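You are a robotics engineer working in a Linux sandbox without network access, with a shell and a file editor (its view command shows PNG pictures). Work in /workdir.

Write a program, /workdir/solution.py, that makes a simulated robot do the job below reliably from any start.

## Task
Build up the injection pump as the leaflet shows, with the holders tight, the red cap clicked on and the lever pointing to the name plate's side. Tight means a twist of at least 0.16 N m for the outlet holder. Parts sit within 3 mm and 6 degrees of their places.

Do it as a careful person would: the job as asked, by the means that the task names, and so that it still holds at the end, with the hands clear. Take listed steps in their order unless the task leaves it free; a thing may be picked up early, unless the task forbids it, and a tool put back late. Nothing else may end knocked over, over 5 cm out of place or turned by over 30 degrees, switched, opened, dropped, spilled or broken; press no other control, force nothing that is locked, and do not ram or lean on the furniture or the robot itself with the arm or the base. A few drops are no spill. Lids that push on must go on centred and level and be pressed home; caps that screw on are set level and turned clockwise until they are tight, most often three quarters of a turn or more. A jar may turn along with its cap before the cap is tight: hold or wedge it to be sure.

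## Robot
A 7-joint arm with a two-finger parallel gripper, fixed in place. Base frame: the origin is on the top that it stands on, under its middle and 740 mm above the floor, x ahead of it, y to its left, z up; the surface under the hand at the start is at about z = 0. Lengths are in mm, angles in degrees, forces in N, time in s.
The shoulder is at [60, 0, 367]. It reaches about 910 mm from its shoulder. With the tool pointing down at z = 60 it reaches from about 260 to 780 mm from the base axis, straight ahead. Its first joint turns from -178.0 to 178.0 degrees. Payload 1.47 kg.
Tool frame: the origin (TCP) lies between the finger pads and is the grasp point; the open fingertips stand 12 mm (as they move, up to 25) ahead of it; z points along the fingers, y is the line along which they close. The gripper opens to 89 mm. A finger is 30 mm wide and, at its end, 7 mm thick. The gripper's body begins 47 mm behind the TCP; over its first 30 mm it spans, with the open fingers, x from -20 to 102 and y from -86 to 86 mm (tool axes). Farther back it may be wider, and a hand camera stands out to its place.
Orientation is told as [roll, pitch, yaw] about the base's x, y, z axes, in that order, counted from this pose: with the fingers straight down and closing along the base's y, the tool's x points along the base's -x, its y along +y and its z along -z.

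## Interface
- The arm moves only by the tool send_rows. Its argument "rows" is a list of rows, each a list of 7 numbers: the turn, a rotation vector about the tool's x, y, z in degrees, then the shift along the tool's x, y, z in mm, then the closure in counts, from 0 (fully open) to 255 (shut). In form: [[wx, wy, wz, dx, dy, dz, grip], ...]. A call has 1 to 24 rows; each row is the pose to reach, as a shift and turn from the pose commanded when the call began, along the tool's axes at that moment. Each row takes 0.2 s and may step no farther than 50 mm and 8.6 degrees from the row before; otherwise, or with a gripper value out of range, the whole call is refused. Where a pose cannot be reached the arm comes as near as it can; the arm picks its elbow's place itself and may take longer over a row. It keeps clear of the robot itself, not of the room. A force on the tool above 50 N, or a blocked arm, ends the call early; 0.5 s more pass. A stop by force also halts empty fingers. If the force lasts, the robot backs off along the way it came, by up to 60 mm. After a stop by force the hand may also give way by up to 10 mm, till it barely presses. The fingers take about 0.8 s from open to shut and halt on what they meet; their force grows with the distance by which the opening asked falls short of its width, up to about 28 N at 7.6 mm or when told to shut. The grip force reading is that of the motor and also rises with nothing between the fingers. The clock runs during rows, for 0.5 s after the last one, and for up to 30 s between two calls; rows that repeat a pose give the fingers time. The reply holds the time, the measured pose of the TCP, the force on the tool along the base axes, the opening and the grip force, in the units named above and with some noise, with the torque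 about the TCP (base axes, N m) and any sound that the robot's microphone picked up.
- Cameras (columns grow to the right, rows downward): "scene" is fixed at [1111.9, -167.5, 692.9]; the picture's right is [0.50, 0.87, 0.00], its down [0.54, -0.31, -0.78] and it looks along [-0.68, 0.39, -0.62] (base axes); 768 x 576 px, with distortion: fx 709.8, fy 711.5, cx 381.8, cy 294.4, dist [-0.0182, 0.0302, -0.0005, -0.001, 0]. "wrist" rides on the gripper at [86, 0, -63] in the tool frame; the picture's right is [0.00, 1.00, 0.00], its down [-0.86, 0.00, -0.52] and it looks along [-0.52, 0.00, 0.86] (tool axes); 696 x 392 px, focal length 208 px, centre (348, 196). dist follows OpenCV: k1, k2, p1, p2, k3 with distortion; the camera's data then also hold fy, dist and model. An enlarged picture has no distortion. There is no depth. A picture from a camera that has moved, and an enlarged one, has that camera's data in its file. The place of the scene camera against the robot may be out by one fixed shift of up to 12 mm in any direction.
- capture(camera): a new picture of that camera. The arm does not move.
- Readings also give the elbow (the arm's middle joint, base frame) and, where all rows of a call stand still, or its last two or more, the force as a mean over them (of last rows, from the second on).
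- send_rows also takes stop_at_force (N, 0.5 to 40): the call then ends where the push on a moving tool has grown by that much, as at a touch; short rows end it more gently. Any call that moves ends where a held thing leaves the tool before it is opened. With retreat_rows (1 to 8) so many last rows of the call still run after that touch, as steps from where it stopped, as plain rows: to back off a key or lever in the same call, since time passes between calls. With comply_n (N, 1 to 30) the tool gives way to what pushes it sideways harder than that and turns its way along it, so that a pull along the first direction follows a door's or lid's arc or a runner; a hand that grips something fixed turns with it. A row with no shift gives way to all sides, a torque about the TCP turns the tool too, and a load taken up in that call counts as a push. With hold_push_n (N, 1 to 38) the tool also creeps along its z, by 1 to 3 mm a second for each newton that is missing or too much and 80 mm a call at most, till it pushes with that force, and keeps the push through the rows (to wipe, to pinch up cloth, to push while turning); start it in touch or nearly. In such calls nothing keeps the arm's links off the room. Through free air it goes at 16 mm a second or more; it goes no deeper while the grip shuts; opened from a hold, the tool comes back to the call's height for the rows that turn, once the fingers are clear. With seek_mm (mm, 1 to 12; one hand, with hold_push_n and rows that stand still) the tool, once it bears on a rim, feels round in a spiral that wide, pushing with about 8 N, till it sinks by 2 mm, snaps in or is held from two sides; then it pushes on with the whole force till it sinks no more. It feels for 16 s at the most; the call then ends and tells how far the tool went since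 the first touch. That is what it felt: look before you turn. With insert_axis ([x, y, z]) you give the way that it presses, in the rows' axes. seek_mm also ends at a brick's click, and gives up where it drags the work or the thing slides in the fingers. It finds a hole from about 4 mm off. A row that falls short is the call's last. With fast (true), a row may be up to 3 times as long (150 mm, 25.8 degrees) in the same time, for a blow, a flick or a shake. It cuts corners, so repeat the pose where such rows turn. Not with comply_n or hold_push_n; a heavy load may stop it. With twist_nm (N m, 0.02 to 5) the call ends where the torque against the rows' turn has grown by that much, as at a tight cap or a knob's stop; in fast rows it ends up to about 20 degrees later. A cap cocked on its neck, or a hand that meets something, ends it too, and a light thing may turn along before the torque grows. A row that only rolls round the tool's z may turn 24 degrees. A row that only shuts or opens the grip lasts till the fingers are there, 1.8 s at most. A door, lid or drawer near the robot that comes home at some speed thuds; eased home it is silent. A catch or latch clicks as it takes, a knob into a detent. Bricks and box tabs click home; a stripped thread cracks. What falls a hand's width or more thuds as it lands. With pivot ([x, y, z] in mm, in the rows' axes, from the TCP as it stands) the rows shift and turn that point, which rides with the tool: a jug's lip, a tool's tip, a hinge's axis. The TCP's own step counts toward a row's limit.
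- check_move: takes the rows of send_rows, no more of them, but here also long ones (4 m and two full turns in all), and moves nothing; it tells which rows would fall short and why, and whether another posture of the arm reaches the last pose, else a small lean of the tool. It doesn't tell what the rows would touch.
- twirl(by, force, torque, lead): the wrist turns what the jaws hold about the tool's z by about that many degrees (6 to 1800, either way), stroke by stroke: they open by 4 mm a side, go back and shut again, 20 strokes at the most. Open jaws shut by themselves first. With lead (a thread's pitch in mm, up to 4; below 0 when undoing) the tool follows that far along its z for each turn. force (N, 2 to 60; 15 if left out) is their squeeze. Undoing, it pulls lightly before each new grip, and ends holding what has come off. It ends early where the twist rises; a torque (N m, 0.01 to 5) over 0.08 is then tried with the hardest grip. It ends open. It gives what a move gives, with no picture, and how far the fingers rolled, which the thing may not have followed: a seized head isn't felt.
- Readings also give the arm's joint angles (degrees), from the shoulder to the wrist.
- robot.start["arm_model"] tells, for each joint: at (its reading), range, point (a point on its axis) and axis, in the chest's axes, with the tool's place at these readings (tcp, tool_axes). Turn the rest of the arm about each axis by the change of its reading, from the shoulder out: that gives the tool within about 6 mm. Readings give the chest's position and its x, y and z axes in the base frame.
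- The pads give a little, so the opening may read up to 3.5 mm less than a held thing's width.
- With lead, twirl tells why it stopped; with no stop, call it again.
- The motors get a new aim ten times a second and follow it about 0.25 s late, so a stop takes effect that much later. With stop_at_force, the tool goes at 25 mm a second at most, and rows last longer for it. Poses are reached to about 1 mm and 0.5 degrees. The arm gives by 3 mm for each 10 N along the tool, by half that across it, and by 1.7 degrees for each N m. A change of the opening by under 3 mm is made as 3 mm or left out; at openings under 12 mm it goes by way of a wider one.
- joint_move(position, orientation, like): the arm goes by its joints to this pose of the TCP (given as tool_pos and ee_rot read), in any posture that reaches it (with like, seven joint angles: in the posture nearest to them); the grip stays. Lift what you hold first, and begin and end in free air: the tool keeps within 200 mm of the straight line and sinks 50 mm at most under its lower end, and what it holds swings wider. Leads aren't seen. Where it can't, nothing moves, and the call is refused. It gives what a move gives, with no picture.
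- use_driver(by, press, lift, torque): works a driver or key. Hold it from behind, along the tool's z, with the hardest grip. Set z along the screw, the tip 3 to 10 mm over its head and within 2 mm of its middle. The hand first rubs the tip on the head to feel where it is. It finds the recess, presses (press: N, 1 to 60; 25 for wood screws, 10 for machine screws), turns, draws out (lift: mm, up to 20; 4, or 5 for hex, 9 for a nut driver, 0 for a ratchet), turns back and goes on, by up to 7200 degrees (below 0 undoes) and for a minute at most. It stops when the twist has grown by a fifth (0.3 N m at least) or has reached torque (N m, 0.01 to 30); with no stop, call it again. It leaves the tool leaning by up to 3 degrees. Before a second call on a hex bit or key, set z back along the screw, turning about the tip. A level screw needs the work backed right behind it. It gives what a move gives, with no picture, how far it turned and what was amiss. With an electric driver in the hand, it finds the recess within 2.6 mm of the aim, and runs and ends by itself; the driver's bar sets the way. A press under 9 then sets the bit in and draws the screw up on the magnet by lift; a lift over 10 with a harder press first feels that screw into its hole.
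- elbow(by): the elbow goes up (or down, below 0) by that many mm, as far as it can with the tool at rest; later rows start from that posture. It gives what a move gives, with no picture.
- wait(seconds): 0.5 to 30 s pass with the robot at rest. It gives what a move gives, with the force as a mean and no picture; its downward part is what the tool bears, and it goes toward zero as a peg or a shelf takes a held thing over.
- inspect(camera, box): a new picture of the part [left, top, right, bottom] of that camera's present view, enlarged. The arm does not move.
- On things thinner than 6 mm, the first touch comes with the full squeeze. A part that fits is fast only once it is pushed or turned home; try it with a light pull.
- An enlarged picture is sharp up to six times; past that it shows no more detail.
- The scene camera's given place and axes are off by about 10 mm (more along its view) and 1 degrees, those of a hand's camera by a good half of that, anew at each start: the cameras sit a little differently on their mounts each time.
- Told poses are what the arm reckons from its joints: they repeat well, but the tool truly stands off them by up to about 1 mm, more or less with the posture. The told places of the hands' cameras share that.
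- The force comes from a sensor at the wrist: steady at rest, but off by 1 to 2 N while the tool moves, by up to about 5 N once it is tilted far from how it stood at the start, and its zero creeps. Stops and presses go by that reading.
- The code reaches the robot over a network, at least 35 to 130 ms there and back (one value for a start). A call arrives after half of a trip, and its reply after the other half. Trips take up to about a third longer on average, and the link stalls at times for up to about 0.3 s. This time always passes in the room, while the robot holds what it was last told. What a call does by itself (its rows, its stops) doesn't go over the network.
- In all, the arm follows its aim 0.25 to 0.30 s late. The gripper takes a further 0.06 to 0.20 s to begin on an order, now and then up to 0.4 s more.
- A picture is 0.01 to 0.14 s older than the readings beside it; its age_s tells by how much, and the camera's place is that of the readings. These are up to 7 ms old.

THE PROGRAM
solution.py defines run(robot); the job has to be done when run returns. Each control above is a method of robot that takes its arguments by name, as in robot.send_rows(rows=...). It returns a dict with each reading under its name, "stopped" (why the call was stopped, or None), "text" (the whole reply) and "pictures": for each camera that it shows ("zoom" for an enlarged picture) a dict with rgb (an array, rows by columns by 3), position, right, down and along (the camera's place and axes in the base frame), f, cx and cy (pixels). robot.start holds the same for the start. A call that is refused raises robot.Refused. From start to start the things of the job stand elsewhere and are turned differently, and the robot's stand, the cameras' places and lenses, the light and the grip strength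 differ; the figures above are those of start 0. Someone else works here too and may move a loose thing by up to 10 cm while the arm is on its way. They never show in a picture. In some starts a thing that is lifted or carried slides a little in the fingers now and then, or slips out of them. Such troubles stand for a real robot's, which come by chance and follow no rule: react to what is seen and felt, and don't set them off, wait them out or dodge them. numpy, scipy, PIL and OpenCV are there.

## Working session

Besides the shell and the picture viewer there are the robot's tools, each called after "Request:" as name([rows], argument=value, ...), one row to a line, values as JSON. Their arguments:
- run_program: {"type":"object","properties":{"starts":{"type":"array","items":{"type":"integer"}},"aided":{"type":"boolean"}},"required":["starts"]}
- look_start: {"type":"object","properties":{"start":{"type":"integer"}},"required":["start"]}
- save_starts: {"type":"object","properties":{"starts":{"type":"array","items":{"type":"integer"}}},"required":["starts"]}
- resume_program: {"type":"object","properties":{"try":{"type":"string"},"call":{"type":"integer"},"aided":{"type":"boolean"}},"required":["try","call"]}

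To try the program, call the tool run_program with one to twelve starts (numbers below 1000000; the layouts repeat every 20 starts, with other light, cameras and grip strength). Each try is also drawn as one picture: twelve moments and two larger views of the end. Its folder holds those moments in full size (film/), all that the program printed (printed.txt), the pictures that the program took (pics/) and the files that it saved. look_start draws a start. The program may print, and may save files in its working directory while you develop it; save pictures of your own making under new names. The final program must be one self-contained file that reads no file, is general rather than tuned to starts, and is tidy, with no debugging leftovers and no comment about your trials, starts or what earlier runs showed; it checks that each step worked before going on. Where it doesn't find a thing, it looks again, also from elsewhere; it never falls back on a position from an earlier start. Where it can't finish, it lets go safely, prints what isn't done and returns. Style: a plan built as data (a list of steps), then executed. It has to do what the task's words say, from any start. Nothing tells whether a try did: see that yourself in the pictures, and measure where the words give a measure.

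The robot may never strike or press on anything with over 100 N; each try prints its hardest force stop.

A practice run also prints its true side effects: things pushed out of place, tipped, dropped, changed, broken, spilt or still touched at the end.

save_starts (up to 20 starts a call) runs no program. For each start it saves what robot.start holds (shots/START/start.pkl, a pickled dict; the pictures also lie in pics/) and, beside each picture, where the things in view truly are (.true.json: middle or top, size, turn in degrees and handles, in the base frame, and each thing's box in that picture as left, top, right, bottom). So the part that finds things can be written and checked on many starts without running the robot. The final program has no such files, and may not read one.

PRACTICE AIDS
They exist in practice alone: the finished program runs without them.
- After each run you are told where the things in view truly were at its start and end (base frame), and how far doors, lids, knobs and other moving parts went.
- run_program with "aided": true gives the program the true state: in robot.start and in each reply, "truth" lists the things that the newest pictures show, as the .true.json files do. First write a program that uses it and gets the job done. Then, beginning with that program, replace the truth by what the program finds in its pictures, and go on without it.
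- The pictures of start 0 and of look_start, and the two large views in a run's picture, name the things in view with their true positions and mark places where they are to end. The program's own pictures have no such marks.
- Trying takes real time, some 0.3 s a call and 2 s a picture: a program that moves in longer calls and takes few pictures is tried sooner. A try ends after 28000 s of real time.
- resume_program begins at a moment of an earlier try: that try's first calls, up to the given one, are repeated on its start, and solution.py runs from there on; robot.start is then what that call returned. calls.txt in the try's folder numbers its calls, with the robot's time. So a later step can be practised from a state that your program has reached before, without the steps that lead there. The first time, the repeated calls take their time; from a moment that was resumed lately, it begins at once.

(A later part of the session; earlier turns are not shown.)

```bash
cd /workdir && cat src/e_camera.py src/f_plan.py src/g_bench.py
```

```text
# ------------------------------------------------------- the wrist camera

def camera_pose(picture):
    pose = shift(*picture["position"])
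    pose[:3, :3] = np.transpose([picture["right"], picture["down"], picture["along"]])
    return pose


class Camera:
    """Takes the wrist camera to where it sees a place well, and takes enlarged pictures."""
    AIM = 14.0  # from the tool's axis to the middle of the view that the fingers leave free

    def __init__(self, arm):
        self.arm = arm
        self.whole = View(arm.reading["pictures"]["wrist"], camera_pose(arm.reading["pictures"]["wrist"]))
        self.mount = self.told_mount = inv(arm.pose) @ self.whole.pose
        self.gains = np.ones(3)

    def picture(self, point, radius):
        """An enlarged picture of what lies within a radius of the point."""
        self.arm.rest()
        whole, pose = self.whole, self.arm.pose @ self.mount
        ball = point + radius * unit(grid(*[(-1, 0, 1)] * 3))
        pixels = np.clip(whole.project(carry(whole.pose @ inv(pose), ball)), 0, whole.size)
        half = np.clip((np.ptp(pixels, axis=0) / whole.size).max(), 1 / 6, 1) * whole.size / 2
        centre = np.clip((pixels.min(0) + pixels.max(0)) / 2, half, whole.size - half)
        box = np.r_[centre - half, centre + half].tolist()
        return View(self.arm.robot.inspect(camera="wrist", box=box)["pictures"]["zoom"], pose, self.gains)

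    def balance(self, points):
        """Takes out the colour cast, given a table of points that are mostly on something grey."""
        view = self.picture(points.mean((0, 1)), 120)
        grey = np.median(view.colours(points)[view.shows(points)], 0) / self.gains
        self.gains = grey.mean() / grey

    def viewpoints(self, point, away, slant):
        """Poses of the tool from which the camera sees the point at this slant and distance."""
        back = shift(z=away) @ turn("y", self.AIM) @ FINGERS_DOWN @ shift(*-self.mount[:3, 3])
        return np.array([shift(*point) @ turn("ZYZ", (bearing, slant, spin)) @ back
                         for bearing in (range(0, 360, 45) if slant else [0]) for spin in range(0, 360, 45)])

    def face(self, point, away, covers=(), unlike=(), slants=(0, 17, 34, 48), side=np.zeros(3)):
        """Goes where nothing covers the point, and tells whether it could.

        It prefers to look from the given side, with the tool turned far from its poses in unlike.
        """
        for slant in slants:
            tools = self.viewpoints(point, away, slant)
            tools = tools[self.arm.room(tools, self.arm.width, self.arm.obstacles()) > 20]
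            around = point + 12 * grid((-1, 1), (-1, 1), [0])
            tools = tools[[not hidden(around, eye, covers, 0.8 * away).any() for eye in (tools @ self.mount)[:, :3, 3]]]
            if not len(tools):
                continue
            postures, costs = self.arm.postures_for(tools)
            costs -= [6 * min((norm(between(other, tool)[3:]) for other in unlike), default=0) for tool in tools]
            costs -= 3 * ((tools @ self.mount)[:, :3, 3] - point) @ side
            for best in np.argsort(costs)[:3]:
                if np.isfinite(costs[best]) and self.arm.travel(tools[best], postures[best]):
                    return True
        return False

    def calibrate(self, tools, seen):
        """Finds the true mount from poses of the tool and the pump's poses before the camera there.

        Gives the pump's pose and how well the sights agree on it.
        """
        marks = np.array([(*DIPSTICK_HOLE, 66), (*PORTS[0], 106), (*PORTS[2], 106), (*NECK, 81), (*SHAFT, 85)], float)
        first = tools[0] @ self.mount @ seen[0]
        level = shift(*first[:2, 3]) @ turn("z", heading(first[:, 0]))
        leeway = np.r_[10, 10, 15, 1, 1, 1, 50, 50, 0.7, 0.1, 0.1, 10]

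        def misfit(change):
            errors = carry(np.array(tools) @ self.told_mount @ twist(change[:6]) @ seen - level @ twist(change[6:]), marks)
            return np.r_[errors.ravel(), change / leeway]

        fit = least_squares(misfit, np.zeros(12), loss="soft_l1")
        self.mount = self.told_mount @ twist(fit.x[:6])
        return level @ twist(fit.x[6:]), np.sqrt(np.mean(fit.fun[:-12] ** 2))


def green_spots(scene):
    """Places where the scene camera sees green standing out, the likeliest first."""
    ticks = np.arange(-800, 801, 4.0)
    places = grid(ticks, ticks, [55]).reshape(len(ticks), -1, 3)
    plan = scene.colours(places)
    red, green, blue = np.moveaxis(np.log((plan + 8) / (cv2.medianBlur(plan.astype(np.uint8), 75) + 8.0)), -1, 0)
    off_axis = norm(places - scene.onto(scene.centre, places[0, 0]), axis=-1)
    weight = np.clip((np.minimum(green - red, green - blue) - 0.04) / 0.1, 0, 1) * (green < 0) * scene.shows(places)
    weight *= np.exp(-(off_axis / 600) ** 2) * (abs(norm(places, axis=-1) - 500) < 300)
    for _ in range(3):
        spot = places[np.unravel_index(cv2.GaussianBlur(weight, (0, 0), 15).argmax(), weight.shape)]
        for _ in range(3):
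            near = norm(places - spot, axis=-1) < 170
            spot = np.average(places[near], 0, weight[near] + 1e-9)
        weight[near] = 0
        yield spot




# ------------------------------------------------------------------ the job

@dataclass(eq=False)
class Step:
    """One part to fit. Its seat is in the pump's axes; finish tells what is done to it there."""
    name: str
    kind: Kind
    seat: np.ndarray
    finish: str = "nothing"


PLAN = [Step(f"{kind.name} {number}", kind, shift(*port, height), finish)
        for kind, height, finish in ((ELEMENT, 68.7, "nothing"), (VALVE, 111.7, "nothing"), (SPRING, 132.7, "nothing"),
                                     (HOLDER, 100, "tighten"))
        for number, port in enumerate(PORTS, 1)]
PLAN += [Step("lever", LEVER, shift(*SHAFT, 71) @ turn("z", -90)),
         Step("red cap", CAP, shift(*NECK, 70.6), "press"),
         Step("dipstick", DIPSTICK, shift(*DIPSTICK_HOLE, 28))]
# --------------------------------------------- what is where on the bench

UNKNOWN_ROOM = Thing(Shape(Box((-1500, 1500), (-1500, 1500), (-500, 270))), np.eye(4))
AT_REST = (1, 1, 0.5, 0.5, 0.5, 2)  # the leeway of a part that has been found
SURVEY_ROUNDS = [  # places in the pump's axes, and the slants to see them from
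    (grid([-170, 15, 200, 385], [-270, -80, 110], [20])[[0, 1, 2, 5, 4, 3, 6, 7, 8, 11, 10, 9]], (0, 17, 34)),
    (grid([-150, -40, 110, 290, 400], [-350, -180, 0, 120, 250], [20]), (25, 34, 0))]


def spun(shape, pose, degrees):
    return about_middle(shape, pose, [turn("z", value) for value in degrees])


def grounded(shape, pose):
    return moved(pose, -carry(pose, shape.surface())[:, 2].min() * UP)


class Bench:
    """Finds the things on the bench and keeps track of them."""

    def __init__(self, robot):
        self.arm = Arm(robot, self.obstacles)
        self.camera = Camera(self.arm)
        self.scenery = [UNKNOWN_ROOM]
        self.pump = self.block = self.leaflet = None
        self.loose, self.fitted = [], {}
        self.marks = []  # size and place of what showed on the bench and fitted no part

    def obstacles(self, but=None):
        things = [STAND, *self.scenery, self.pump, self.block, self.leaflet, *self.loose, *self.fitted.values()]
        return [thing for thing in things if thing and thing is not but]

    def covers(self, but=None):
        """What may stand in front of a thing in a picture."""
        carried = [Thing(fingers(self.arm.width), np.eye(4)), self.arm.held]
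        return ([thing for thing in self.obstacles(but) if thing is not UNKNOWN_ROOM]
                + [replace(thing, pose=self.arm.pose @ thing.pose) for thing in carried if thing and thing is not but])

    def at(self, *place):
        """A point given in the pump's axes."""
        return self.pump.pose[:3] @ (*place, 1)

    def spot_pump(self):
        """The pump's rough pose."""
        picture = self.arm.robot.capture(camera="scene")["pictures"]["scene"]
        for spot in green_spots(View(picture, camera_pose(picture))):
            if not self.camera.face(spot, 340):
                continue
            view, pose = self.camera.picture(spot, 260), shift(*spot[:2])
            for spins, reach in ((range(0, 360, 5), 110), (range(-9, 10, 3), 30), (range(-4, 5, 2), 12)):
                score, pose = search(view, PUMP, spun(PUMP, pose, spins), reach, 3.0)
            if score > 0.35:
                return pose
        raise Trouble("the pump is nowhere to be seen")

    def sight_pump(self, pose, rough):
        """The share of the pump's edges that were found from here, and its pose as it appears."""
        if rough:
            view = self.camera.picture(Thing(PUMP, pose).middle, 170)
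            _, pose = search(view, PUMP, [pose], 40, 2.5)
            ray = unit(view.eye - Thing(PUMP_MARKS, pose).middle)
            guesses = [search(view, PUMP_MARKS, spun(PUMP, moved(pose, step * ray), range(-3, 4)), 8, 1.0)[1]
                       for step in range(-28, 29, 4)]
            _, pose = best_of(refine([view], PUMP, guess, (5, 5, 5, 0.4, 0.4, 1), reaches=(3, 2.5, 2, 1.5))
                              for guess in guesses)
        places = carry(pose, np.array([(-85, 0, 88), (29, 0, 102), (128, 0, 78)], float))
        views = [self.camera.picture(place, 44) for place in places]
        guesses = [search(views[1], PUMP_MARKS, [moved(pose, rise * UP)], 4, 0.5)[1] for rise in (-3, 0, 3)]
        return best_of(refine(views, PUMP, guess, (3, 3, 5, 1, 1, 1)) for guess in guesses + [pose])

    def find_pump(self):
        """Finds the pump, and from several views of it also how the wrist camera sits on its mount."""
        pose, sights, tried = self.spot_pump(), [], []
        for slant in (0, 0, 30, 30, 30, 0, 15, 30, 15, 0):
            if not self.camera.face(pose[:3] @ (8, 0, 85, 1), 300 + 2 * slant, unlike=tried, slants=(slant, 15)):
                continue
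            tried.append(self.arm.pose)
            share, seen = self.sight_pump(pose, rough=len(sights) < 2)
            note("pump %.2f" % share)  #DBG
            if share > 0.6:
                sights.append((share, self.arm.pose, inv(self.arm.pose @ self.camera.mount) @ seen))
                pose, disagreement = self.camera.calibrate(*list(zip(*sights))[1:])
                if disagreement > 0.45:
                    sights.pop(np.argmin([sight[0] for sight in sights]))
                elif len(sights) == 5:
                    self.pump = Thing(PUMP, pose)
                    return
        raise Trouble("the pump could not be measured")

    def find_leaflet(self):
        for away in (520, 450, 600):
            middle = self.at(30, 230, 135)
            if not self.camera.face(middle, away, slants=(38, 25), side=-self.pump.pose[:3, 1]):
                continue
            view = self.camera.picture(middle, 0.63 * away)
            feet = [self.pump.pose @ shift(x, y) @ SHEET_LEAN for x, y in grid(range(-50, 111, 40), range(90, 211, 30))]
            _, pose = best_of(search(view, SHEET, spun(SHEET, foot, range(-14, 15, 2)), 25, 4.0) for foot in feet)
            score, pose = search(view, SHEET, spun(SHEET, pose, range(-2, 3)), 12, 3.0)
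            note("leaflet %.2f" % score)  #DBG
            if score > 0.7:
                self.leaflet = Thing(SHEET_AND_PROP, pose)
                return
        raise Trouble("the leaflet is nowhere to be seen")

    def find_block(self):
        """Finds the block and the valves and springs that still stand on it."""
        for x, y in ((300, -25), (300, -170), (330, 110), (120, -200)):
            pose = self.pump.pose @ shift(x, y)
            if not self.camera.face(pose[:3, 3], 420, [STAND]):
                continue
            view = self.camera.picture(pose[:3, 3], 230)
            for spins, reach in ((range(0, 360, 4), 140), ((-3, -1.5, 0, 1.5, 3, 177, 178.5, 180, 181.5, 183), 15)):
                score, pose = search(view, BLOCK, spun(BLOCK, pose, spins), reach, 2.0, WOOD)
            view = self.camera.picture(Thing(BLOCK, pose).middle, 125)
            share, pose = refine([view], BLOCK, pose, (4, 4, 0.1, 0.05, 0.05, 2), reaches=(4, 2.5, 1.5, 1))
            note("block %.2f %.2f" % (score, share))  #DBG
            if score > 0.7 and share > 0.5:
                self.block = Thing(BLOCK, pose)
                return self.take_stock(view)
        raise Trouble("the parts block is nowhere to be seen")

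    def take_stock(self, view):
        """Adds the valves and springs that show in their places on the block."""
        for kind, place in STATIONS:
            part = Thing(kind.shape, self.block.pose @ place, kind)
            seen = evidence(view, part, self.covers())
            if seen.edges > 0.4 and seen.colour > 0.25 and all(norm(part.middle - other.middle) > 10 for other in self.loose):
                self.loose.append(part)

    def missing(self):
        """The kinds of which fewer parts are known than the plan needs."""
        known = [part.kind for part in (*self.loose, *self.fitted.values())]
        return [kind for kind in KINDS if known.count(kind) < sum(step.kind is kind for step in PLAN)]

    def guesses(self, view, pixel, kind, floor):
        """The poses in which a part at rest on a floor best explains the picture round a pixel, and their odds."""
        for number, rest in enumerate(kind.rests):
            pose, radius = moved(rest, floor * UP), kind.shape.radius
            middle = Thing(kind.shape, pose).middle
            pose = moved(pose, view.onto(pixel, middle) - middle)
            coarse, *colour = (0.8, kind.accent.tint, kind.accent.shape) if kind.accent else (1.5, kind.tint)
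            for spins, reach, cell in ((np.arange(0, 360, 170 / radius), radius, coarse), (range(-6, 7, 2), 4, 0.8)):
                poses = spun(kind.shape, pose, spins if kind.shows_turn(rest) else [0])
                score, pose = search(view, kind.shape, poses, reach, cell, *colour)
                if score < 0.45:
                    break
            else:
                for way_round in spun(kind.shape, pose, (0, 180) if kind.shows_turn(rest) else [0]):
                    yield way_round, kind.odds if number else 1.0

    def fits_in(self, part):
        """Whether a part could be there without cutting into anything; there is room under the leaflet."""
        body = carry(part.pose, part.shape.surface()) + 2 * UP
        gaps = np.minimum(distance(self.covers(but=self.leaflet), body), distance([self.leaflet], body) + 6)
        return gaps.min() > -3 and np.mean(gaps < 1) < 0.15

    def identify(self, view, point, floor=0.0, kinds=KINDS):
        """The part that best explains what shows at a point, if there is one."""
        candidates, covers = [], self.covers()
        near = view.colours((point + grid(np.arange(-20, 21), np.arange(-20, 21), [0]))[None])
        for kind in kinds:
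            if (likeness(near, kind.tint) > 0.5).mean() < 0.02:
                continue
            for guess, odds in self.guesses(view, view.project(point), kind, floor):
                _, pose = refine([view], kind.shape, guess, (2, 2, 0.3, 0.5, 0.5, 4), covers, reaches=(2, 1.5, 1))
                part = Thing(kind.shape, pose, kind)
                seen = evidence(view, part, covers)
                if kind.accent:
                    accent = evidence(view, Thing(kind.accent.shape, pose, kind.accent), covers + [part])
                    seen.edges += 0.7 * (accent.colour - 0.33)
                if seen.edges > 0.38 and seen.shown > 0.5 and seen.colour > 0.18 and self.fits_in(part):
                    share, _ = refine([view], kind.shape, pose, AT_REST, covers)
                    weight = odds * share ** 3 * (seen.edges - 0.38) * seen.length * np.sqrt(seen.colour)
                    LOG.append((point, part, seen, True, weight))  #DBG
                    candidates.append((weight, part))
        return best_of(candidates)[1]

    def measure(self, part):
        """Corrects a loose part's pose from close by; tells whether it is still there."""
        view, covers = self.camera.picture(part.middle, part.shape.radius + 10), self.covers(but=part)
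        changes = twist(grid(steps_to(4, 0.6), steps_to(4, 0.6), [0], [0], [0], steps_to(4, 2)))
        guess = likeliest(view, part.shape, about_middle(part.shape, part.pose, changes), covers)
        share, pose = refine([view], part.shape, guess, AT_REST, covers)
        note("measure %.2f" % share, between(part.pose, pose))  #DBG
        if share > 0.45:
            part.pose = pose
        return share > 0.45

    def measure_load(self):
        """Corrects the pose of the held part, which may have slid or swung between the pads; tells if it was seen."""
        arm, shape, free = self.arm, self.arm.held.shape, 0.01 if self.arm.held.kind.coiled else 1
        view = self.camera.picture(carry(arm.pose, arm.held.middle[None])[0], shape.radius + 20)
        pads, covers = arm.pose @ shift(z=fingertip(arm.width) - 10), self.covers(but=arm.held)

        def fit(pose, slide, wobble, doubt):
            slides = steps_to(slide, 0.5 + slide / 36)
            changes = twist(grid(slides, [0], slides, [0], steps_to(wobble * free, 2.4), [0]))
            guess = likeliest(view, shape, about_middle(shape, pose, changes, pads), covers)
            share, pose = refine([view], shape, guess, (1.2, 0.4, 1.2, 0.5 * free, 2 * free, free), covers, pads)
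            return share - doubt, pose

        taken = arm.pose @ arm.held.pose
        share, pose = best_of([fit(taken, 0, 0, 0), fit(taken, 4, 5, 0.08)])
        if share < 0.66:
            swung = [fit(pads @ turn("y", swing) @ inv(pads) @ taken, 18, 3, 0) for swing in steps_to(84 * free, 7)]
            likely = [fit(guess, 4, 5, 0.16) for _, guess in sorted(swung, key=lambda each: -each[0])[:4]]
            share, pose = best_of([(share, pose), *likely])
        note("load", np.array([share, share]), between(taken, pose))  #DBG
        if share > 0.35:
            arm.held.pose = inv(arm.pose) @ pose
        return share > 0.35

    def pump_from_here(self, place):
        """The pump's pose as it is seen round a place on it, which takes out the arm's error in this posture."""
        parts = [Placed(piece, inv(self.pump.pose) @ part.pose) for part in self.fitted.values()
                 for piece in part.shape.pieces]
        others = [thing for thing in self.covers(but=self.pump) if thing not in self.fitted.values()]
        view = self.camera.picture(place, 70)
        share, pose = refine([view], Shape(*PUMP.pieces, *parts), self.pump.pose, (1, 1, 0.7, 0.05, 0.05, 0.1), others)
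        note("pump %.2f" % share, between(self.pump.pose, pose))  #DBG
        return pose if share > 0.4 else self.pump.pose

    def free_spots(self):
        """Places on the bench with room round them, those that are handy and far from its edge first."""
        places = grid(range(-160, 361, 20), range(-340, 61, 20), [0])
        to_edge = np.minimum(places - BENCH_TOP.low, BENCH_TOP.high - places)[:, :2].min(1)
        spots = carry(self.pump.pose, places)
        room = distance(self.obstacles(), spots + 5 * UP, far=130)
        costs = np.where(room > 65, abs(norm(spots[:, :2], axis=1) - 480) / 3 - room - np.minimum(to_edge, 200) / 2, np.inf)
        while np.isfinite(costs.min()):
            spot = spots[costs.argmin()]
            costs[norm(spots - spot, axis=1) < 120] = np.inf
            yield spot

    def forget_gone(self, view, parts):
        for part in parts:
            covers = self.covers(but=part)
            _, pose = refine([view], part.shape, part.pose, AT_REST, covers, reaches=(2, 1.5, 1))
            seen = evidence(view, replace(part, pose=pose), covers)
            if seen.shown > 0.6 and (seen.edges < 0.25 or seen.colour < 0.05):
                self.loose.remove(part)

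    def scan(self, view, spot, radius, on_block=False):
        """Adds the parts that show round a spot, on the bench or on the block."""
        floor, ticks = BLOCK.high[2] if on_block else 0, np.arange(-radius, radius, 0.8)
        places = (spot * (1, 1, 0) + grid(ticks, ticks, [floor + 10])).reshape(len(ticks), -1, 3)
        plan, below = view.colours(places), view.onto(view.project(places), floor * UP)
        if on_block:
            unexplained = (likeness(plan, WOOD) < 0.3) & (distance([self.block], below - 15 * UP) < -2)
        else:
            unexplained = norm(edge_directions(plan - cv2.GaussianBlur(plan, (0, 0), 3)), axis=-1) > 0.6
            unexplained &= BENCH_TOP.distance(carry(inv(self.pump.pose), below) - 15 * UP) < -4
        unexplained &= view.shows(places, border=14)
        explained = self.covers(but=self.block if on_block else None)
        for _ in range(12):
            unexplained &= cv2.dilate(view.colours(places, view.silhouettes(explained)), np.ones((11, 11))) == 0
            _, amount, _, (column, row) = cv2.minMaxLoc(cv2.GaussianBlur(unexplained.astype(np.float32), (0, 0), 10))
            if amount < 0.05:
                break
            part = self.identify(view, places[row, column], floor, self.missing() if on_block else KINDS)
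            explained = [part] if part else []
            self.loose += explained
            self.marks += [] if part or on_block else [(amount, places[row, column])]
            unexplained &= norm(places - places[row, column], axis=-1) > 16

    def look_around(self, spot, radius=135, slants=(0, 17, 34)):
        """Brings the list of loose parts up to date round a spot."""
        while distance([STAND], spot * (1, 1, 0) + 85 * UP) < 25:
            spot = spot + 10 * unit(self.pump.pose[:3, 3] - spot) * (1, 1, 0)
        if self.camera.face(spot, 420, [STAND], slants=slants):
            view = self.camera.picture(spot, radius)
            self.forget_gone(view, [part for part in self.loose if norm((part.middle - spot)[:2]) < radius])
            self.scan(view, spot, radius)
            if VALVE in self.missing() or SPRING in self.missing():
                self.take_stock(view)

    def look_at_block(self):
        if self.camera.face(self.block.middle, 380, [STAND]):
            view = self.camera.picture(self.block.middle, 125)
            self.take_stock(view)
            self.scan(view, self.block.middle, 125, on_block=True)

    def examine(self, part):
        """Looks at a part from close by, to be sure of what it is and how it lies."""
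        floor = BLOCK.high[2] if part.middle[2] > BLOCK.high[2] else 0
        if self.camera.face(part.middle, 250, self.obstacles(but=part), slants=(30, 45, 17, 0)):
            self.loose.remove(part)
            found = self.identify(self.camera.picture(part.middle, 70), part.middle, floor)
            note("examine", part.kind.name, part.middle.round(), "%.0f" % angle(part.pose[:3, 2], UP), "->", found and (found.kind.name, "%.0f" % angle(found.pose[:3, 2], UP), (found.middle - part.middle).round(1)))  #DBG
            self.loose += [found] if found else []
            self.marks += [] if found or floor else [(1, part.middle)]

    def examine_new(self, known):
        """Examines the parts that are not among the known ones, unless they stand in their places on the block."""
        places = np.array([(self.block.pose @ place)[:3, 3] for _, place in STATIONS])
        for part in self.loose[::-1]:
            if part not in known and norm(places - part.pose[:3, 3], axis=1).min() > 2:
                self.examine(part)
        self.examine_marks()

    def examine_marks(self):
        """While parts are missing, looks from close by at the largest marks that fitted no part."""
        places, self.marks = [place for _, place in sorted(self.marks, key=lambda mark: -mark[0])], []
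        for _ in range(8):
            places = [place for place in places if distance(self.loose, place) > 8]
            if not places or not self.missing():
                break
            spot, places = places[0], [place for place in places if norm(place - places[0]) > 25]
            if self.camera.face(spot, 240, self.obstacles(), slants=(17, 0, 30, 45)):
                found = self.identify(self.camera.picture(spot, 70), spot, kinds=self.missing())
                note("mark", spot.round(), found and (found.kind.name, found.middle.round()))  #DBG
                self.loose += [found] if found else []

    @contextmanager
    def from_high_up(self):
        """Keeps the arm above everything while it is not known where things are."""
        self.arm.climb(310)
        self.scenery.append(UNKNOWN_ROOM)
        try:
            yield
        finally:
            self.scenery.remove(UNKNOWN_ROOM)

    def survey(self):
        """Forgets the loose things and finds them anew; looks again from elsewhere while any is missing."""
        with self.from_high_up():
            self.loose, self.block = [], None
            self.find_leaflet()
            self.find_block()
        for again, (spots, slants) in enumerate(SURVEY_ROUNDS):
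            known = list(self.loose)
            with self.from_high_up():
                if again:
                    self.look_at_block()
                for spot in carry(self.pump.pose, spots):
                    if self.missing() or not again:
                        self.look_around(spot, slants=slants)
            self.examine_new(known)
            if not self.missing():
                return

    def look_for_missing(self, spot):
        """Looks for missing parts, first round a spot and then everywhere."""
        known = list(self.loose)
        self.look_around(spot, radius=150)
        if self.missing() and norm(spot - self.block.middle) < 220:
            self.look_at_block()
        self.examine_new(known)
        if self.missing():
            self.survey()

    def explore(self):
        """Finds whatever has not been found yet."""
        if not self.pump:
            self.find_pump()
            self.camera.balance(carry(self.pump.pose, grid(range(-100, 150, 5), range(-170, -65, 5), [0]))[None])
            self.scenery = [Thing(NEIGHBOUR, self.pump.pose)]
        self.survey()
```

```bash
cd /workdir && cat src/h_grips.py
```

```text
# ------------------------------------------------------ choosing the grips

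LIFT = 70.0           # the hand comes down on a part, and leaves with it, over this height
LEAST_GAP = 0.8


@dataclass
class Hold:
    """A way to hold a part: the tool's pose in the part's axes."""
    cost: float
    tool: np.ndarray
    width: float


def pad_places(band, tilt):
    """Poses of the tool in the band's axes, with the pads further and less far over the band."""
    tip, facing = fingertip(band.width), turn("y", tilt) @ FINGERS_DOWN
    corners = carry(facing, grid((-PAD_HALF_WIDTH, PAD_HALF_WIDTH), [0], (tip - PAD_LENGTH, tip)))
    side = 1 if facing[0, 2] > -1e-6 else -1
    for past, low in grid((3.5, 5, 7, 10, 15, 20, 26), (-9, -6, -4, -1, 2, 4, 6, 10, 16)):
        along = band.span[0] + low - corners[:, 2].min() if abs(tilt) <= 90 else band.span[1] - low - corners[:, 2].max()
        yield moved(facing, (side * (past - (side * corners[:, 0]).max()), 0, along))


@lru_cache(maxsize=None)
def holds(kind):
    """The holds in which the pads bear on a band and nothing else touches the part, the firmest first."""
    found = []
    for band in kind.bands:
        tip, jaws = fingertip(band.width), hand(band.width)
        axis = grid([0], [0], np.arange(*band.span, 0.5))
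        for tilt in band.tilts:
            for place in pad_places(band, tilt):
                x, _, z = carry(inv(place), axis).T
                touching = (abs(x) < PAD_HALF_WIDTH - 1) & (z < tip - 1) & (z > tip - PAD_LENGTH + 3)
                contact = 0.5 * touching.sum()
                if contact < min(15 if kind.heavy else 5, np.ptp(band.span) - 1):
                    continue
                for spin in band.spins:
                    tool = band.frame @ turn("z", spin) @ place
                    body = carry(inv(tool), kind.shape.surface(3.0))
                    gaps = jaws.distance(body, far=5)
                    if gaps.min() > -0.3 and (gaps[body[:, 2] < tip - PAD_LENGTH] > 2).all():
                        end_on = max(0, 1 - angle(tool[:3] @ (*EYE, 1) - kind.shape.middle, UP) / 30)
                        cost = ((60 if kind.heavy else 12) / contact + abs(x[touching].mean()) / 25 + 2.5 * end_on
                                + angle(tool[:3, 2], -UP) / 60 + (tip - z[touching].mean()) / 60 + band.price)
                        found.append(Hold(cost, tool, band.width))
    return sorted(found, key=lambda hold: hold.cost)


def pointing_at(point, spins, back):
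    """Poses of the tool that point down at a point from so far back, upright and leaning every way."""
    leans = np.array([turn("ZYZ", (bearing, lean, spin - bearing)) for lean in (0, 7, 12, 17, 22, 28)
                      for spin in spins for bearing in range(0, 360 if lean else 1, 30)])
    return shift(*point) @ leans @ FINGERS_DOWN @ shift(z=-back)


def way_up(tools):
    """The steepest way up along which the pads slide past what is between them."""
    across = tools[..., :3, 1]
    return unit(UP - across * across[..., 2:])


@dataclass
class Approach:
    """A working pose of the tool, and the posture in which the arm comes down to it."""
    cost: float
    tool: np.ndarray
    posture: np.ndarray
    opening: float
    rise: float

    @property
    def above(self):
        return moved(self.tool, self.rise * way_up(self.tool))


class Planner:
    """Finds how a part can be taken so that it can also be put where it is wanted."""

    def __init__(self, bench):
        self.bench, self.arm = bench, bench.arm
        self.failed, self.slid = [], []

    def gaps(self, tools, width, opening, rise, obstacles):
        """For each working pose, the hand's gaps above the bench and from things at several heights over it."""
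        corners = np.vstack([Shape(piece).corners for size in (width, opening) for piece in hand(size).pieces])
        gaps = [np.where((tools[:, 2, 2] < 0.1) & (way_up(tools)[:, 2] > 0.7), carry(tools, corners)[..., 2].min(1), 0)]
        for height, size in ((0, opening), (0, width), (12, opening), (25, opening), (45, opening), (rise, opening)):
            live = np.min(gaps, 0) > LEAST_GAP
            gaps.append(np.zeros(len(tools)))
            if live.any():
                gaps[-1][live] = self.arm.room(moved(tools[live], height * way_up(tools[live])), size, obstacles)
        return np.array(gaps)

    def approaches(self, tools, extra, width, rise, part=None, spare=0.4):
        """For each row of a table of working poses, the best approach to one of them, or None.

        Spare, from 0 to 1, is how much room is kept for what is not known yet.
        """
        flat, obstacles = tools.reshape(-1, 4, 4), self.bench.obstacles(but=part)
        costs, openings = np.full(len(flat), np.inf), np.zeros(len(flat))
        for slack, price in ((11, 0), (5, 1)) if width else ((0, 0),):
            rated = np.flatnonzero(np.repeat(costs.reshape(tools.shape[:2]).min(1) > 2.5, tools.shape[1]))
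            opening = min(round(width + slack), int(FULL_OPENING))
            if len(rated):
                gaps = self.gaps(flat[rated], width, opening, rise, obstacles)
                cost = price + (1.2 / np.maximum(gaps, 0.1)).sum(0) + (angle(flat[rated, :3, 2], -UP) / 65) ** 2
                better = (gaps.min(0) > LEAST_GAP + spare) & (cost < costs[rated])
                costs[rated[better]], openings[rated[better]] = cost[better], opening
        costs += np.broadcast_to(extra, tools.shape[:2]).ravel()
        for other, price in self.failed:
            apart = norm(flat - other, axis=1)
            costs[(apart[:, 3] < 25) & (apart[:, :3].max(1) < 0.2)] += price
        live, postures = np.flatnonzero(np.isfinite(costs)), np.zeros((len(flat), 7))
        if len(live):
            postures[live], efforts = self.arm.postures_for(moved(flat[live], rise * way_up(flat[live])), [flat[live]], spare)
            costs[live] += efforts / 500
        best = costs.reshape(tools.shape[:2]).argmin(1) + tools.shape[1] * np.arange(len(tools))
        return [Approach(costs[at], flat[at], postures[at], openings[at], rise) if np.isfinite(costs[at]) else None
                for at in best]

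    def deliveries(self, kind, tools, width, goal, part=None, spare=1.0):
        """For each pose of the tool in the part's axes, the best approach that takes the part to the goal."""
        places = [(moved(pose @ spin, drop * UP), drop / 8) for pose in goal.poses for spin in kind.turns
                  for drop in goal.drops]
        poses, extra = map(np.array, zip(*places))
        return self.approaches(poses @ tools[:, None], extra, width, goal.rise, part, spare)

    def pickup(self, part, goal, without=None):
        """The cheapest approach to a part from which it can be taken to the goal, and the width gripped."""
        kind, without, best, better_than = part.kind, without or part, None, np.inf
        for width in (band.width for band in kind.bands):
            listed, batch = [hold for hold in holds(kind) if hold.width == width], 8 if kind.round else 60
            for first in range(0, len(listed), batch):
                if listed[first].cost + 2 > better_than:
                    break
                tools = np.array([hold.tool for hold in listed[first:first + batch]])
                picks = self.approaches(part.pose @ kind.turns @ tools[:, None], 0, width, LIFT, without)
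                live = [at for at, pick in enumerate(picks) if pick]
                for at, put in zip(live, self.deliveries(kind, tools[live], width, goal, without) if live else []):
                    cost = listed[first + at].cost + picks[at].cost + (put.cost if put else np.inf)
                    if cost < better_than:
                        best, better_than = (replace(picks[at], cost=cost), width), cost
        return best

    def strokes(self, part):
        """Shifts that slide a part, with little rolling, to where it can be gripped; the best first."""
        axis, body = part.pose[:3, 2], carry(part.pose, part.shape.surface())
        lying, obstacles, rated = abs(axis[2]) < 0.9, self.bench.obstacles(but=part), []
        listed = [hold for hold in holds(part.kind) if hold.width == part.kind.bands[0].width]
        tools = (part.pose @ part.kind.turns @ np.array([hold.tool for hold in listed[::7]])[:, None]).reshape(-1, 4, 4)
        tools = tools[self.gaps(tools, listed[0].width, listed[0].width, LIFT, [])[0] > LEAST_GAP]
        for spin, length in grid(range(0, 360, 15 if lying else 30), (20, 40, 70, 110, 160, 210)):
            stroke = length * turn("z", spin)[:3, :3] @ (unit(axis * (1, 1, 0)) if lying else (1, 0, 0))
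            rolling = abs(np.sin(np.radians(spin))) if lying else 0
            path = body + spaced(0, 1, 10 / length)[:, None, None] * stroke
            on_bench = BENCH_TOP.distance(carry(inv(self.bench.pump.pose), path[-1] * (1, 1, 0)) - 15 * UP).max() < -14
            gaps = distance(obstacles, path + 2 * UP).min(1)
            if on_bench and gaps.min() > min(gaps[0], 2) - 1:
                pick, = self.approaches(moved(tools, stroke)[None], 0, listed[0].width, LIFT, part, spare=1)
                if pick:
                    repeats = sum(angle(stroke, earlier) < 30 for earlier in self.slid)
                    rated.append((pick.cost + repeats - gaps[-1] / 15 + length * (0.005 + 0.03 * rolling), stroke))
        return [stroke for _, stroke in sorted(rated, key=lambda pair: pair[0])]

    def sweep(self, thing, tools, opening, strokes):
        """An approach to one of the tool's poses at a thing, and the first of the strokes that it can make from there."""
        obstacles = self.bench.obstacles(but=thing)
        for stroke in strokes:
            usable = tools
            for share in spaced(0, 1, 40 / norm(stroke)):
                if len(usable):
                    usable = usable[self.arm.room(moved(usable, share * stroke - 4 * UP), opening, obstacles) > 1.5]
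            if len(usable):
                usable = usable[np.isfinite(self.arm.postures_for(usable, [moved(usable, stroke)], 0)[1])]
            approach, = self.approaches(usable[None], 0, opening, LIFT, thing) if len(usable) else [None]
            if approach:
                return replace(approach, opening=opening), stroke

    def drag(self, part):
        """A sweep that slides a part under the fingertips; they straddle a part that could roll."""
        axis, band = part.pose[:3, 2], part.kind.bands[0]
        if abs(axis[2]) < 0.9:
            core, opening = part.pose[:3] @ (0, 0, np.mean(band.span), 1), round(0.55 * band.width)
            tools = pointing_at(core, heading(axis) + np.array([0, 180]), fingertip(opening) + 0.42 * band.width)
        else:
            top, opening = (*part.pose[:2, 3], carry(part.pose, part.shape.corners)[:, 2].max()), 0
            tools = pointing_at(top, range(0, 360, 20), fingertip(opening))
        return self.sweep(part, tools, opening, self.strokes(part))

    def push_block(self, part):
        """A sweep that pushes the block a little away from a part close beside it."""
        block = self.bench.block
        place = carry(inv(block.pose), part.middle[None])[0]
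        apart = (np.clip(place, BLOCK.low, BLOCK.high) - place)[:2]
        axis = abs(apart).argmax()
        frame = block.pose @ turn("z", 90 * axis + 180 * (apart[axis] < 0))
        way, body = frame[:3, 0], carry(block.pose, BLOCK.surface())
        others = [thing for thing in self.bench.obstacles(but=block)
                  if thing is not part and not (thing.kind and thing.middle[2] > BLOCK.high[2])]
        strokes = [length * way for length in (44, 34, 26) if distance(others, body + length * way).min() > 1]
        for tip in carry(frame, grid([-BLOCK.high[axis] - 25], (0, -25, 25), (34, 40))) if 1 < norm(apart) < 60 else []:
            sweep = self.sweep(block, pointing_at(tip, heading(way) + np.array([0, 180]), fingertip(0)), 0, strokes)
            if sweep:
                return sweep


@dataclass
class Goal:
    """Poses for a part, any of which will do; it may be let go from the heights in drops."""
    poses: list
    drops: tuple = (0,)
    rise: float = LIFT
```

```bash
cd /workdir && cat src/i_fitter.py
```

```text
# ---------------------------------------------------------- doing the job

class Handler:
    """Takes parts and puts them down."""

    def __init__(self, bench):
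        self.bench, self.arm, self.camera = bench, bench.arm, bench.camera
        self.planner = Planner(bench)
        self.held_width, self.block_moved = None, False
        self.chance = np.random.default_rng(0)

    def reach(self, approach):
        """Takes the tool to the place above a working pose."""
        if not self.arm.travel(approach.above, approach.posture):
            self.planner.failed.append((approach.tool, np.inf))
            raise Trouble("no way leads there")

    def descend(self, tool):
        """Brings the empty hand down to a working pose, and gives up at a touch."""
        start = self.arm.pose
        for height, stride in ((8, 10), (0, 2)):
            goal = moved(tool, height * way_up(tool))
            if self.arm.line(goal, stride, stop_at_force=10) and norm(between(self.arm.pose, tool)[:3]) > 2.5:
                self.planner.failed.append((tool, 5))
                self.arm.line(start)
                raise Trouble("the hand met something on its way down")
            if not self.arm.reading["stopped"]:
                self.arm.trim(goal)

    def leave(self, opening, rise):
        """Lets go and draws the hand up."""
        self.arm.held = None
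        self.arm.grip(opening)
        self.arm.line(moved(self.arm.pose, rise * way_up(self.arm.pose)), 10)

    def grips_well(self):
        return -4.5 < self.arm.reading["grip_width"] - self.held_width < 2

    def check_grip(self):
        if not self.grips_well():
            raise Trouble("the part is not in the hand")

    def take(self, part, approach, width):
        """Takes a part; tells whether it did, which it does not where things have moved."""
        bench, hold = self.bench, inv(part.pose) @ approach.tool
        self.arm.grip(approach.opening)
        self.reach(approach)
        if not bench.measure(part):
            bench.loose.remove(part)
            bench.look_for_missing(part.middle)
            return False
        tool = part.pose @ hold
        if self.planner.gaps(tool[None], width, approach.opening, LIFT, bench.obstacles(but=part)).min() < LEAST_GAP:
            return False
        self.descend(tool)
        self.arm.grip(0)
        bench.loose.remove(part)
        self.arm.held, self.held_width = replace(part, pose=inv(self.arm.pose) @ part.pose), width
        self.arm.held.pose = moved(self.arm.held.pose, (0, (inv(hold) - self.arm.held.pose)[1, 3], 0))
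        note("grip", width, self.arm.reading["grip_width"], between(self.arm.pose, tool))  #DBG
        self.check_grip()
        if self.arm.line(moved(self.arm.pose, LIFT * way_up(tool)), 8, stop_at_force=25, comply_n=3):
            self.leave(approach.opening, LIFT)
            raise Trouble("the part did not come up with the hand")
        self.check_grip()
        return True

    def bring(self, goal):
        """Carries the held part to above the goal; gives the approach and the pose that it will give the part."""
        arm = self.arm
        for _ in range(6):
            planned = arm.held.pose
            approach, = self.planner.deliveries(arm.held.kind, inv(planned)[None], self.held_width, goal, spare=0)
            if not approach:
                break
            note("bring %.1f tilt %.0f" % (approach.cost, angle(approach.tool[:3, 2], -UP)), approach.posture.round())  #DBG
            if not arm.travel(approach.above, approach.posture):
                self.planner.failed.append((approach.tool, np.inf))
                continue
            self.check_grip()
            if not self.bench.measure_load():
                raise Trouble("the part has shifted in the hand")
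            aim = approach.tool @ planned
            tool = aim @ inv(arm.held.pose)
            gaps = self.planner.gaps(tool[None], self.held_width, approach.opening, goal.rise, self.bench.obstacles())
            if gaps.min() > LEAST_GAP and norm(between(tool, approach.tool)[3:]) < 12:
                return approach, aim
        raise Trouble("the part cannot be put in place as it is held")

    def lower(self, aim, start, force=8.0):
        """Lowers the held part toward a pose, gently from the height start; gives the height that is left."""
        tool = aim @ inv(self.arm.held.pose)
        if not self.arm.line(moved(tool, start * UP), 8, stop_at_force=force):
            self.arm.trim(moved(tool, start * UP))
            self.arm.line(tool, 2, stop_at_force=force, comply_n=2)
        self.check_grip()
        note("lower", (self.arm.reading["stopped"] or "")[:30], self.arm.pose[:3, 3] - tool[:3, 3], self.arm.reading["contact_force"])  #DBG
        return self.arm.pose[2, 3] - tool[2, 3]

    def set_down(self, goal):
        """Puts the held part on the bench and looks how it has come to rest."""
        approach, aim = self.bring(goal)
        self.lower(aim, 8, force=5)
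        part = self.arm.held
        self.leave(approach.opening, approach.rise)
        part.pose = grounded(part.shape, aim)
        self.bench.loose.append(part)
        self.bench.examine(part)

    def resting_poses(self, kind, *others):
        """Poses for a part on free spots of the bench, each way of lying or standing in turn."""
        spots = list(self.bench.free_spots())[:2]
        for pose in [kind.rests[0], *(rest for rest in kind.rests[1:] if abs(rest[2, 2]) < 0.7), *others]:
            spins = range(0, 360 if kind.shows_turn(pose) else 1, 45)
            for spot in spots:
                yield from spun(kind.shape, moved(pose, (spot - Thing(kind.shape, pose).middle) * (1, 1, 0)), spins)

    def plan_relay(self, part, goal):
        """A place on the bench to take a part to: one from which it can go on to the goal, else a more upright one."""
        moves = []
        for drops, pose in product(((0,), (7, 13)), self.resting_poses(part.kind, grounded(part.shape, part.pose))):
            stop = Goal([pose], drops)
            if pickup := self.planner.pickup(part, stop):
                if self.planner.pickup(replace(part, pose=pose), goal, without=part):
                    return part, pickup, stop
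                moves.append((pose[2, 2] - max(drops) / 40 + self.chance.uniform(0, 0.2), (part, pickup, stop)))
        return best_of(moves)[1]

    def plan_clearing(self, part):
        """A way to take a neighbour of the part out of its way."""
        for other in sorted(self.bench.loose, key=lambda other: norm(other.middle - part.middle)):
            if other is not part and norm(other.middle - part.middle) < 130 and other.middle[2] < 35:
                stop = Goal(list(self.resting_poses(other.kind))[:8])
                pickup = stop.poses and self.planner.pickup(other, stop)
                if pickup:
                    return other, pickup, stop

    def plan_move(self, parts, goal):
        """The next part to move, how to take it and where it goes: to the goal if that can be."""
        for part in parts:
            pickup = self.planner.pickup(part, goal)
            if pickup:
                return part, pickup, goal
        for part in parts:
            move = self.plan_relay(part, goal) or self.plan_clearing(part)
            if move:
                return move

    def slide(self, approach, stroke, press=0):
        """Makes a stroke along the bench with the fingertips, which may press on what is under them."""
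        arm = self.arm
        note("drag", press, stroke.round(), approach.tool[:3, 3], approach.tool[:3, 2])  #DBG
        self.planner.slid.append(stroke)
        arm.grip(approach.opening)
        self.reach(approach)
        self.descend(moved(approach.tool, (10 if press else 0) * UP))
        if press:
            arm.line(moved(approach.tool, -12 * UP), 2, stop_at_force=0.8 * press)
            arm.send([np.zeros(6)] * 8, hold_push_n=press, insert_axis=arm.downward)
        arm.line(moved(arm.pose, stroke), 2, stop_at_force=press + 15)
        note("dragged", arm.pose[:3, 3] - approach.tool[:3, 3], arm.reading["contact_force"], arm.reading["stopped"])  #DBG
        self.leave(approach.opening, LIFT)
        arm.grip(FULL_OPENING / 2)

    def make_room(self, parts):
        """Frees one of the parts, which cannot be gripped where they are. The block is moved once at most."""
        for part in parts:
            if not self.block_moved and (sweep := self.planner.push_block(part)):
                self.slide(*sweep)
                self.block_moved = True
                return self.bench.survey()
            if sweep := self.planner.drag(part):
                self.slide(*sweep, press=14 if part.kind.heavy else 6)
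                self.bench.loose.remove(part)
                return self.bench.look_for_missing(part.middle + sweep[1] / 2)
        raise Trouble(f"the {parts[0].kind.name} cannot be gripped where it is")

    def fetch(self, kind, goal):
        """Ends with a part of this kind in the hand, held so that it can be taken to the goal."""
        for _ in range(10):
            parts = [part for part in self.bench.loose if part.kind is kind]
            if not parts:
                raise Trouble(f"no {kind.name} is to be seen")
            move = self.plan_move(sorted(parts, key=lambda part: abs(norm(part.middle[:2]) - 480)), goal)
            if not move:
                self.make_room(parts)
                continue
            part, pickup, stop = move
            note("take", part.kind.name, part.middle.round(), "direct" if stop is goal else "RELAY", "cost %.1f tilt %.0f/%.0f w%.0f" % (pickup[0].cost, angle(pickup[0].tool[:3, 2], -UP), angle(pickup[0].tool[:3, 2], -part.pose[:3, 2]), pickup[1]))  #DBG
            if self.take(part, *pickup):
                if stop is goal:
                    return
                self.set_down(stop)
        raise Trouble(f"the {kind.name} could not be taken")

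    def free_hand(self):
        """Leaves the hand empty and above the bench, with any part that it held put down."""
        arm = self.arm
        if arm.held and self.grips_well():
            poses = list(self.resting_poses(arm.held.kind))
            try:
                return self.set_down(Goal(poses[::max(1, len(poses) // 12)], (0, 6)))
            except Trouble:
                if self.grips_well():
                    arm.line(moved(arm.pose, -arm.pose[2, 3] * UP), 8, stop_at_force=5)
        if arm.held:
            self.leave(arm.width + 8, 50)


class Fitter(Handler):
    """Carries out the steps of the plan."""
    HOLDER_TORQUE = 0.25
    PLAY = 2.3  # a part that is seen less than this above its place is in it
    ATTEMPTS = 6

    def __init__(self, bench):
        super().__init__(bench)
        self.done = set()

    def feel_in(self, aim):
        """Feels for the seat with a part that has met its rim; gives the height that is left."""
        arm = self.arm
        arm.send([np.zeros(6)] * 6, hold_push_n=6, seek_mm=3, insert_axis=arm.downward)
        self.check_grip()
        note("seek", arm.reading["stopped"], (arm.pose @ arm.held.pose)[:3, 3] - aim[:3, 3])  #DBG
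        self.bench.measure_load()
        return (arm.pose @ arm.held.pose)[2, 3] - aim[2, 3]

    def insert(self, step, goal):
        """Sets the held part into its seat and lets go of it."""
        kind, bench = step.kind, self.bench
        seat = bench.pump.pose @ step.seat
        for _ in range(4):
            approach, aim = self.bring(goal)
            drop = aim[2, 3] - seat[2, 3]
            aim = bench.pump_from_here(seat[:3, 3] + kind.entry * UP) @ inv(bench.pump.pose) @ aim
            if self.lower(aim, kind.entry + 4 - drop) < 2.5 or self.feel_in(aim) + drop < kind.drop + 2.5:
                return self.leave(approach.opening, max(approach.rise, 60))
            self.arm.line(moved(self.arm.pose, (approach.above[2, 3] - self.arm.pose[2, 3]) * UP), 8)
        raise Trouble(f"the {kind.name} does not go in")

    def look_at_seat(self, step):
        """How surely the step's part shows in its seat from here, and its pose in the seat's axes."""
        kind, bench = step.kind, self.bench
        seat = bench.pump_from_here((bench.pump.pose @ step.seat)[:3, 3] + kind.entry * UP) @ step.seat
        view = self.camera.picture(seat[:3, 3] + (kind.shape.high[2] - 8) * UP, 32)
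        covers, fits = bench.covers(but=bench.fitted.get(step)), []
        heights = np.r_[0, np.arange(-10 if kind.heavy else -3, min(kind.entry, 18), 0.5)]
        for rises, leans, doubt in (([0], [0], 0), (heights, [0], 0), (heights, steps_to(12, 3), 0.08)):
            poses = about_middle(kind.shape, seat, twist(grid([0], [0], rises, leans, leans, [0])))
            guess = likeliest(view, kind.shape, poses, covers)
            share, pose = refine([view], kind.shape, guess, (0.7, 0.7, 1, 1.5, 1.5, 2), covers)
            fits.append((share - doubt, pose))
        share, pose = best_of(fits)
        seen = evidence(view, Thing(kind.shape, pose, kind), covers)
        note("seated %.2f" % share, between(seat, pose), "e %.2f c %.2f slant %.0f" % (seen.edges, seen.colour, angle(view.eye - seat[:3, 3], UP)))  #DBG
        if seen.colour < 0.15 or seen.edges < 0.35 or norm(between(seat, pose)[:2]) > 4:
            share = 0
        return share * min(1, angle(view.eye - seat[:3, 3], UP) / 18), inv(seat) @ pose

    def face_seat(self, step):
        spot = self.bench.at(*step.seat[:3, 3] + 30 * UP)
        if not self.camera.face(spot, 230, slants=(34, 48, 22), side=-self.bench.pump.pose[:3, 1]):
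            raise Trouble("the pump cannot be looked over")

    def book(self, step, share, offset):
        """Books the step's part as it was seen in its seat, or as missing there."""
        bench = self.bench
        bench.fitted.pop(step, None)
        if share > 0.5:
            offset = shift(z=offset[2, 3]) if angle(offset[:3, 2], UP) < 4 else offset
            part = bench.fitted[step] = Thing(step.kind.shape, bench.pump.pose @ step.seat @ offset, step.kind)
            bench.loose = [other for other in bench.loose if norm(other.middle - part.middle) > 10]
        if share <= 0.5 or not self.is_home(step):
            self.done.discard(step)

    def check_seat(self, step):
        """Looks at the step's part from here, and from the side where that leaves a doubt."""
        looks = [self.look_at_seat(step)]
        if looks[0][0] < 0.68:
            self.face_seat(step)
            looks.append(self.look_at_seat(step))
        self.book(step, *best_of(looks))

    def height(self, step):
        """How far any of the step's part stands above where the plan sets it."""
        if step not in self.bench.fitted:
            raise Trouble(f"the {step.kind.name} is not in its seat")
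        points, seat = step.kind.shape.surface(), self.bench.pump.pose @ step.seat
        return (carry(self.bench.fitted[step].pose, points) - carry(seat, points))[:, 2].max()

    def is_home(self, step):
        return self.height(step) < (-5 if step.finish == "tighten" else self.PLAY)

    def work_on_top(self, step, depth, width):
        """Takes the tool above a part in its seat, pointing down; gives the approach that puts the fingertips at a depth."""
        top = self.bench.pump.pose @ step.seat @ shift(z=step.kind.shape.high[2] - depth + fingertip(width))
        tools = np.array([top @ turn("z", spin) @ FINGERS_DOWN for spin in range(0, 360, 30)])
        approach, = self.planner.approaches(tools[None], 0, width, 45, self.bench.fitted[step])
        if not approach:
            raise Trouble(f"the top of the {step.kind.name} is out of reach")
        self.reach(approach)
        return approach

    def press(self, step, force):
        """Pushes a part home with the shut fingertips, till it clicks or bears the force."""
        arm, height = self.arm, self.height(step)
        arm.grip(0)
        approach = self.work_on_top(step, -height, 0)
        tool = self.bench.pump_from_here(approach.tool[:3, 3]) @ inv(self.bench.pump.pose) @ approach.tool
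        self.descend(moved(tool, 4 * UP))
        for depth in (height + 0.35 * force, height + 0.6 * force):
            stopped = arm.line(moved(tool, -depth * UP), 1, stop_at_force=force)
            note("press", arm.pose[:3, 3] - tool[:3, 3], arm.reading["contact_force"], stopped, arm.reading.get("heard"))  #DBG
            if stopped or "snap" in str(arm.reading.get("heard")):
                break
        arm.line(moved(tool, 55 * UP), 10)
        arm.grip(50)
        self.check_seat(step)

    def tighten(self, step):
        """Screws a holder down by its hexagon."""
        height = self.height(step)
        self.arm.grip(44)
        approach = self.work_on_top(step, 32 - height, 33)
        self.descend(self.bench.pump_from_here(approach.tool[:3, 3]) @ inv(self.bench.pump.pose) @ approach.tool)
        for _ in range(3):
            reply = self.arm.call("twirl", by=1800, force=25, torque=self.HOLDER_TORQUE, lead=1.5)
            note("twirl", reply["stopped"], reply["fingers rolled"], reply["strokes"], reply["torque"])  #DBG
            if reply["stopped"]:
                break
        self.leave(44, 70)
        self.check_seat(step)
        if "torque" not in (reply["stopped"] or ""):
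            raise Trouble("the holder does not get tight")

    def place(self, step):
        kind, seat = step.kind, self.bench.pump.pose @ step.seat
        goal = Goal([seat], sorted({0, kind.drop / 2, kind.drop}), kind.entry + 22)
        self.fetch(kind, goal)
        self.insert(step, goal)
        self.check_seat(step)

    def carry_out(self, step):
        """Fits the step's part; one that sticks above its place is taken out and set in again."""
        for _ in range(3):
            if step not in self.bench.fitted:
                self.place(step)
            if step.finish == "press" or self.height(step) >= self.PLAY:
                self.press(step, 40 if step.finish == "press" else 15)
            if self.height(step) < self.PLAY:
                break
            self.bench.loose.append(self.bench.fitted.pop(step))
        if step.finish == "tighten":
            self.tighten(step)
        if not self.is_home(step):
            raise Trouble(f"the {step.kind.name} is not home")
        self.done.add(step)
        self.planner = Planner(self.bench)

    def review(self):
        """Looks the pump over: is the topmost part in each place still there, or the next one there already?"""
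        bench = self.bench
        for place in sorted({tuple(step.seat[:2, 3]) for step in PLAN}):
            stack = [step for step in PLAN if tuple(step.seat[:2, 3]) == place]
            count = sum(step in bench.fitted for step in stack)
            self.face_seat(stack[max(count - 1, 0)])
            for step in stack[:count + 1][::-1]:
                self.book(step, *self.look_at_seat(step))
                if step in bench.fitted:
                    break

    def recover(self):
        """After a trouble: frees the hand and finds out anew where things are."""
        where = self.arm.pose[:3, 3] * (1, 1, 0)
        self.free_hand()
        if distance([self.bench.pump], where + 30 * UP, far=100) < 60:
            self.review()
        self.bench.look_for_missing(where)

    def next_step(self):
        return next((step for step in PLAN if step not in self.done), None)

    def work(self):
        """Carries out the steps in their order; one that goes wrong is tried again."""
        troubles, troubled = dict.fromkeys(PLAN, 0), False
        while (step := self.next_step()) and troubles[step] < self.ATTEMPTS:
            try:
                if not self.bench.block:
                    self.bench.explore()
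                elif troubled:
                    self.recover()
                else:
                    note("==", step.name, "t=%.0f" % self.arm.reading["time"])  #DBG
                    snap(self)  #DBG
                    self.carry_out(step)
                if not self.next_step():
                    self.review()
                troubled = False
            except (Trouble, self.arm.robot.Refused) as trouble:
                print(f"{step.name}: {trouble}")
                note("TROUBLE", trouble)  #DBG
                troubles[step] += 1
                troubled = True


def run(robot):
    fitter = Fitter(Bench(robot))
    fitter.work()
    fitter.free_hand()
    undone = [step.name for step in PLAN if step not in fitter.done]
    print(f"Not done: {', '.join(undone)}." if undone else "The pump is built up.")
```

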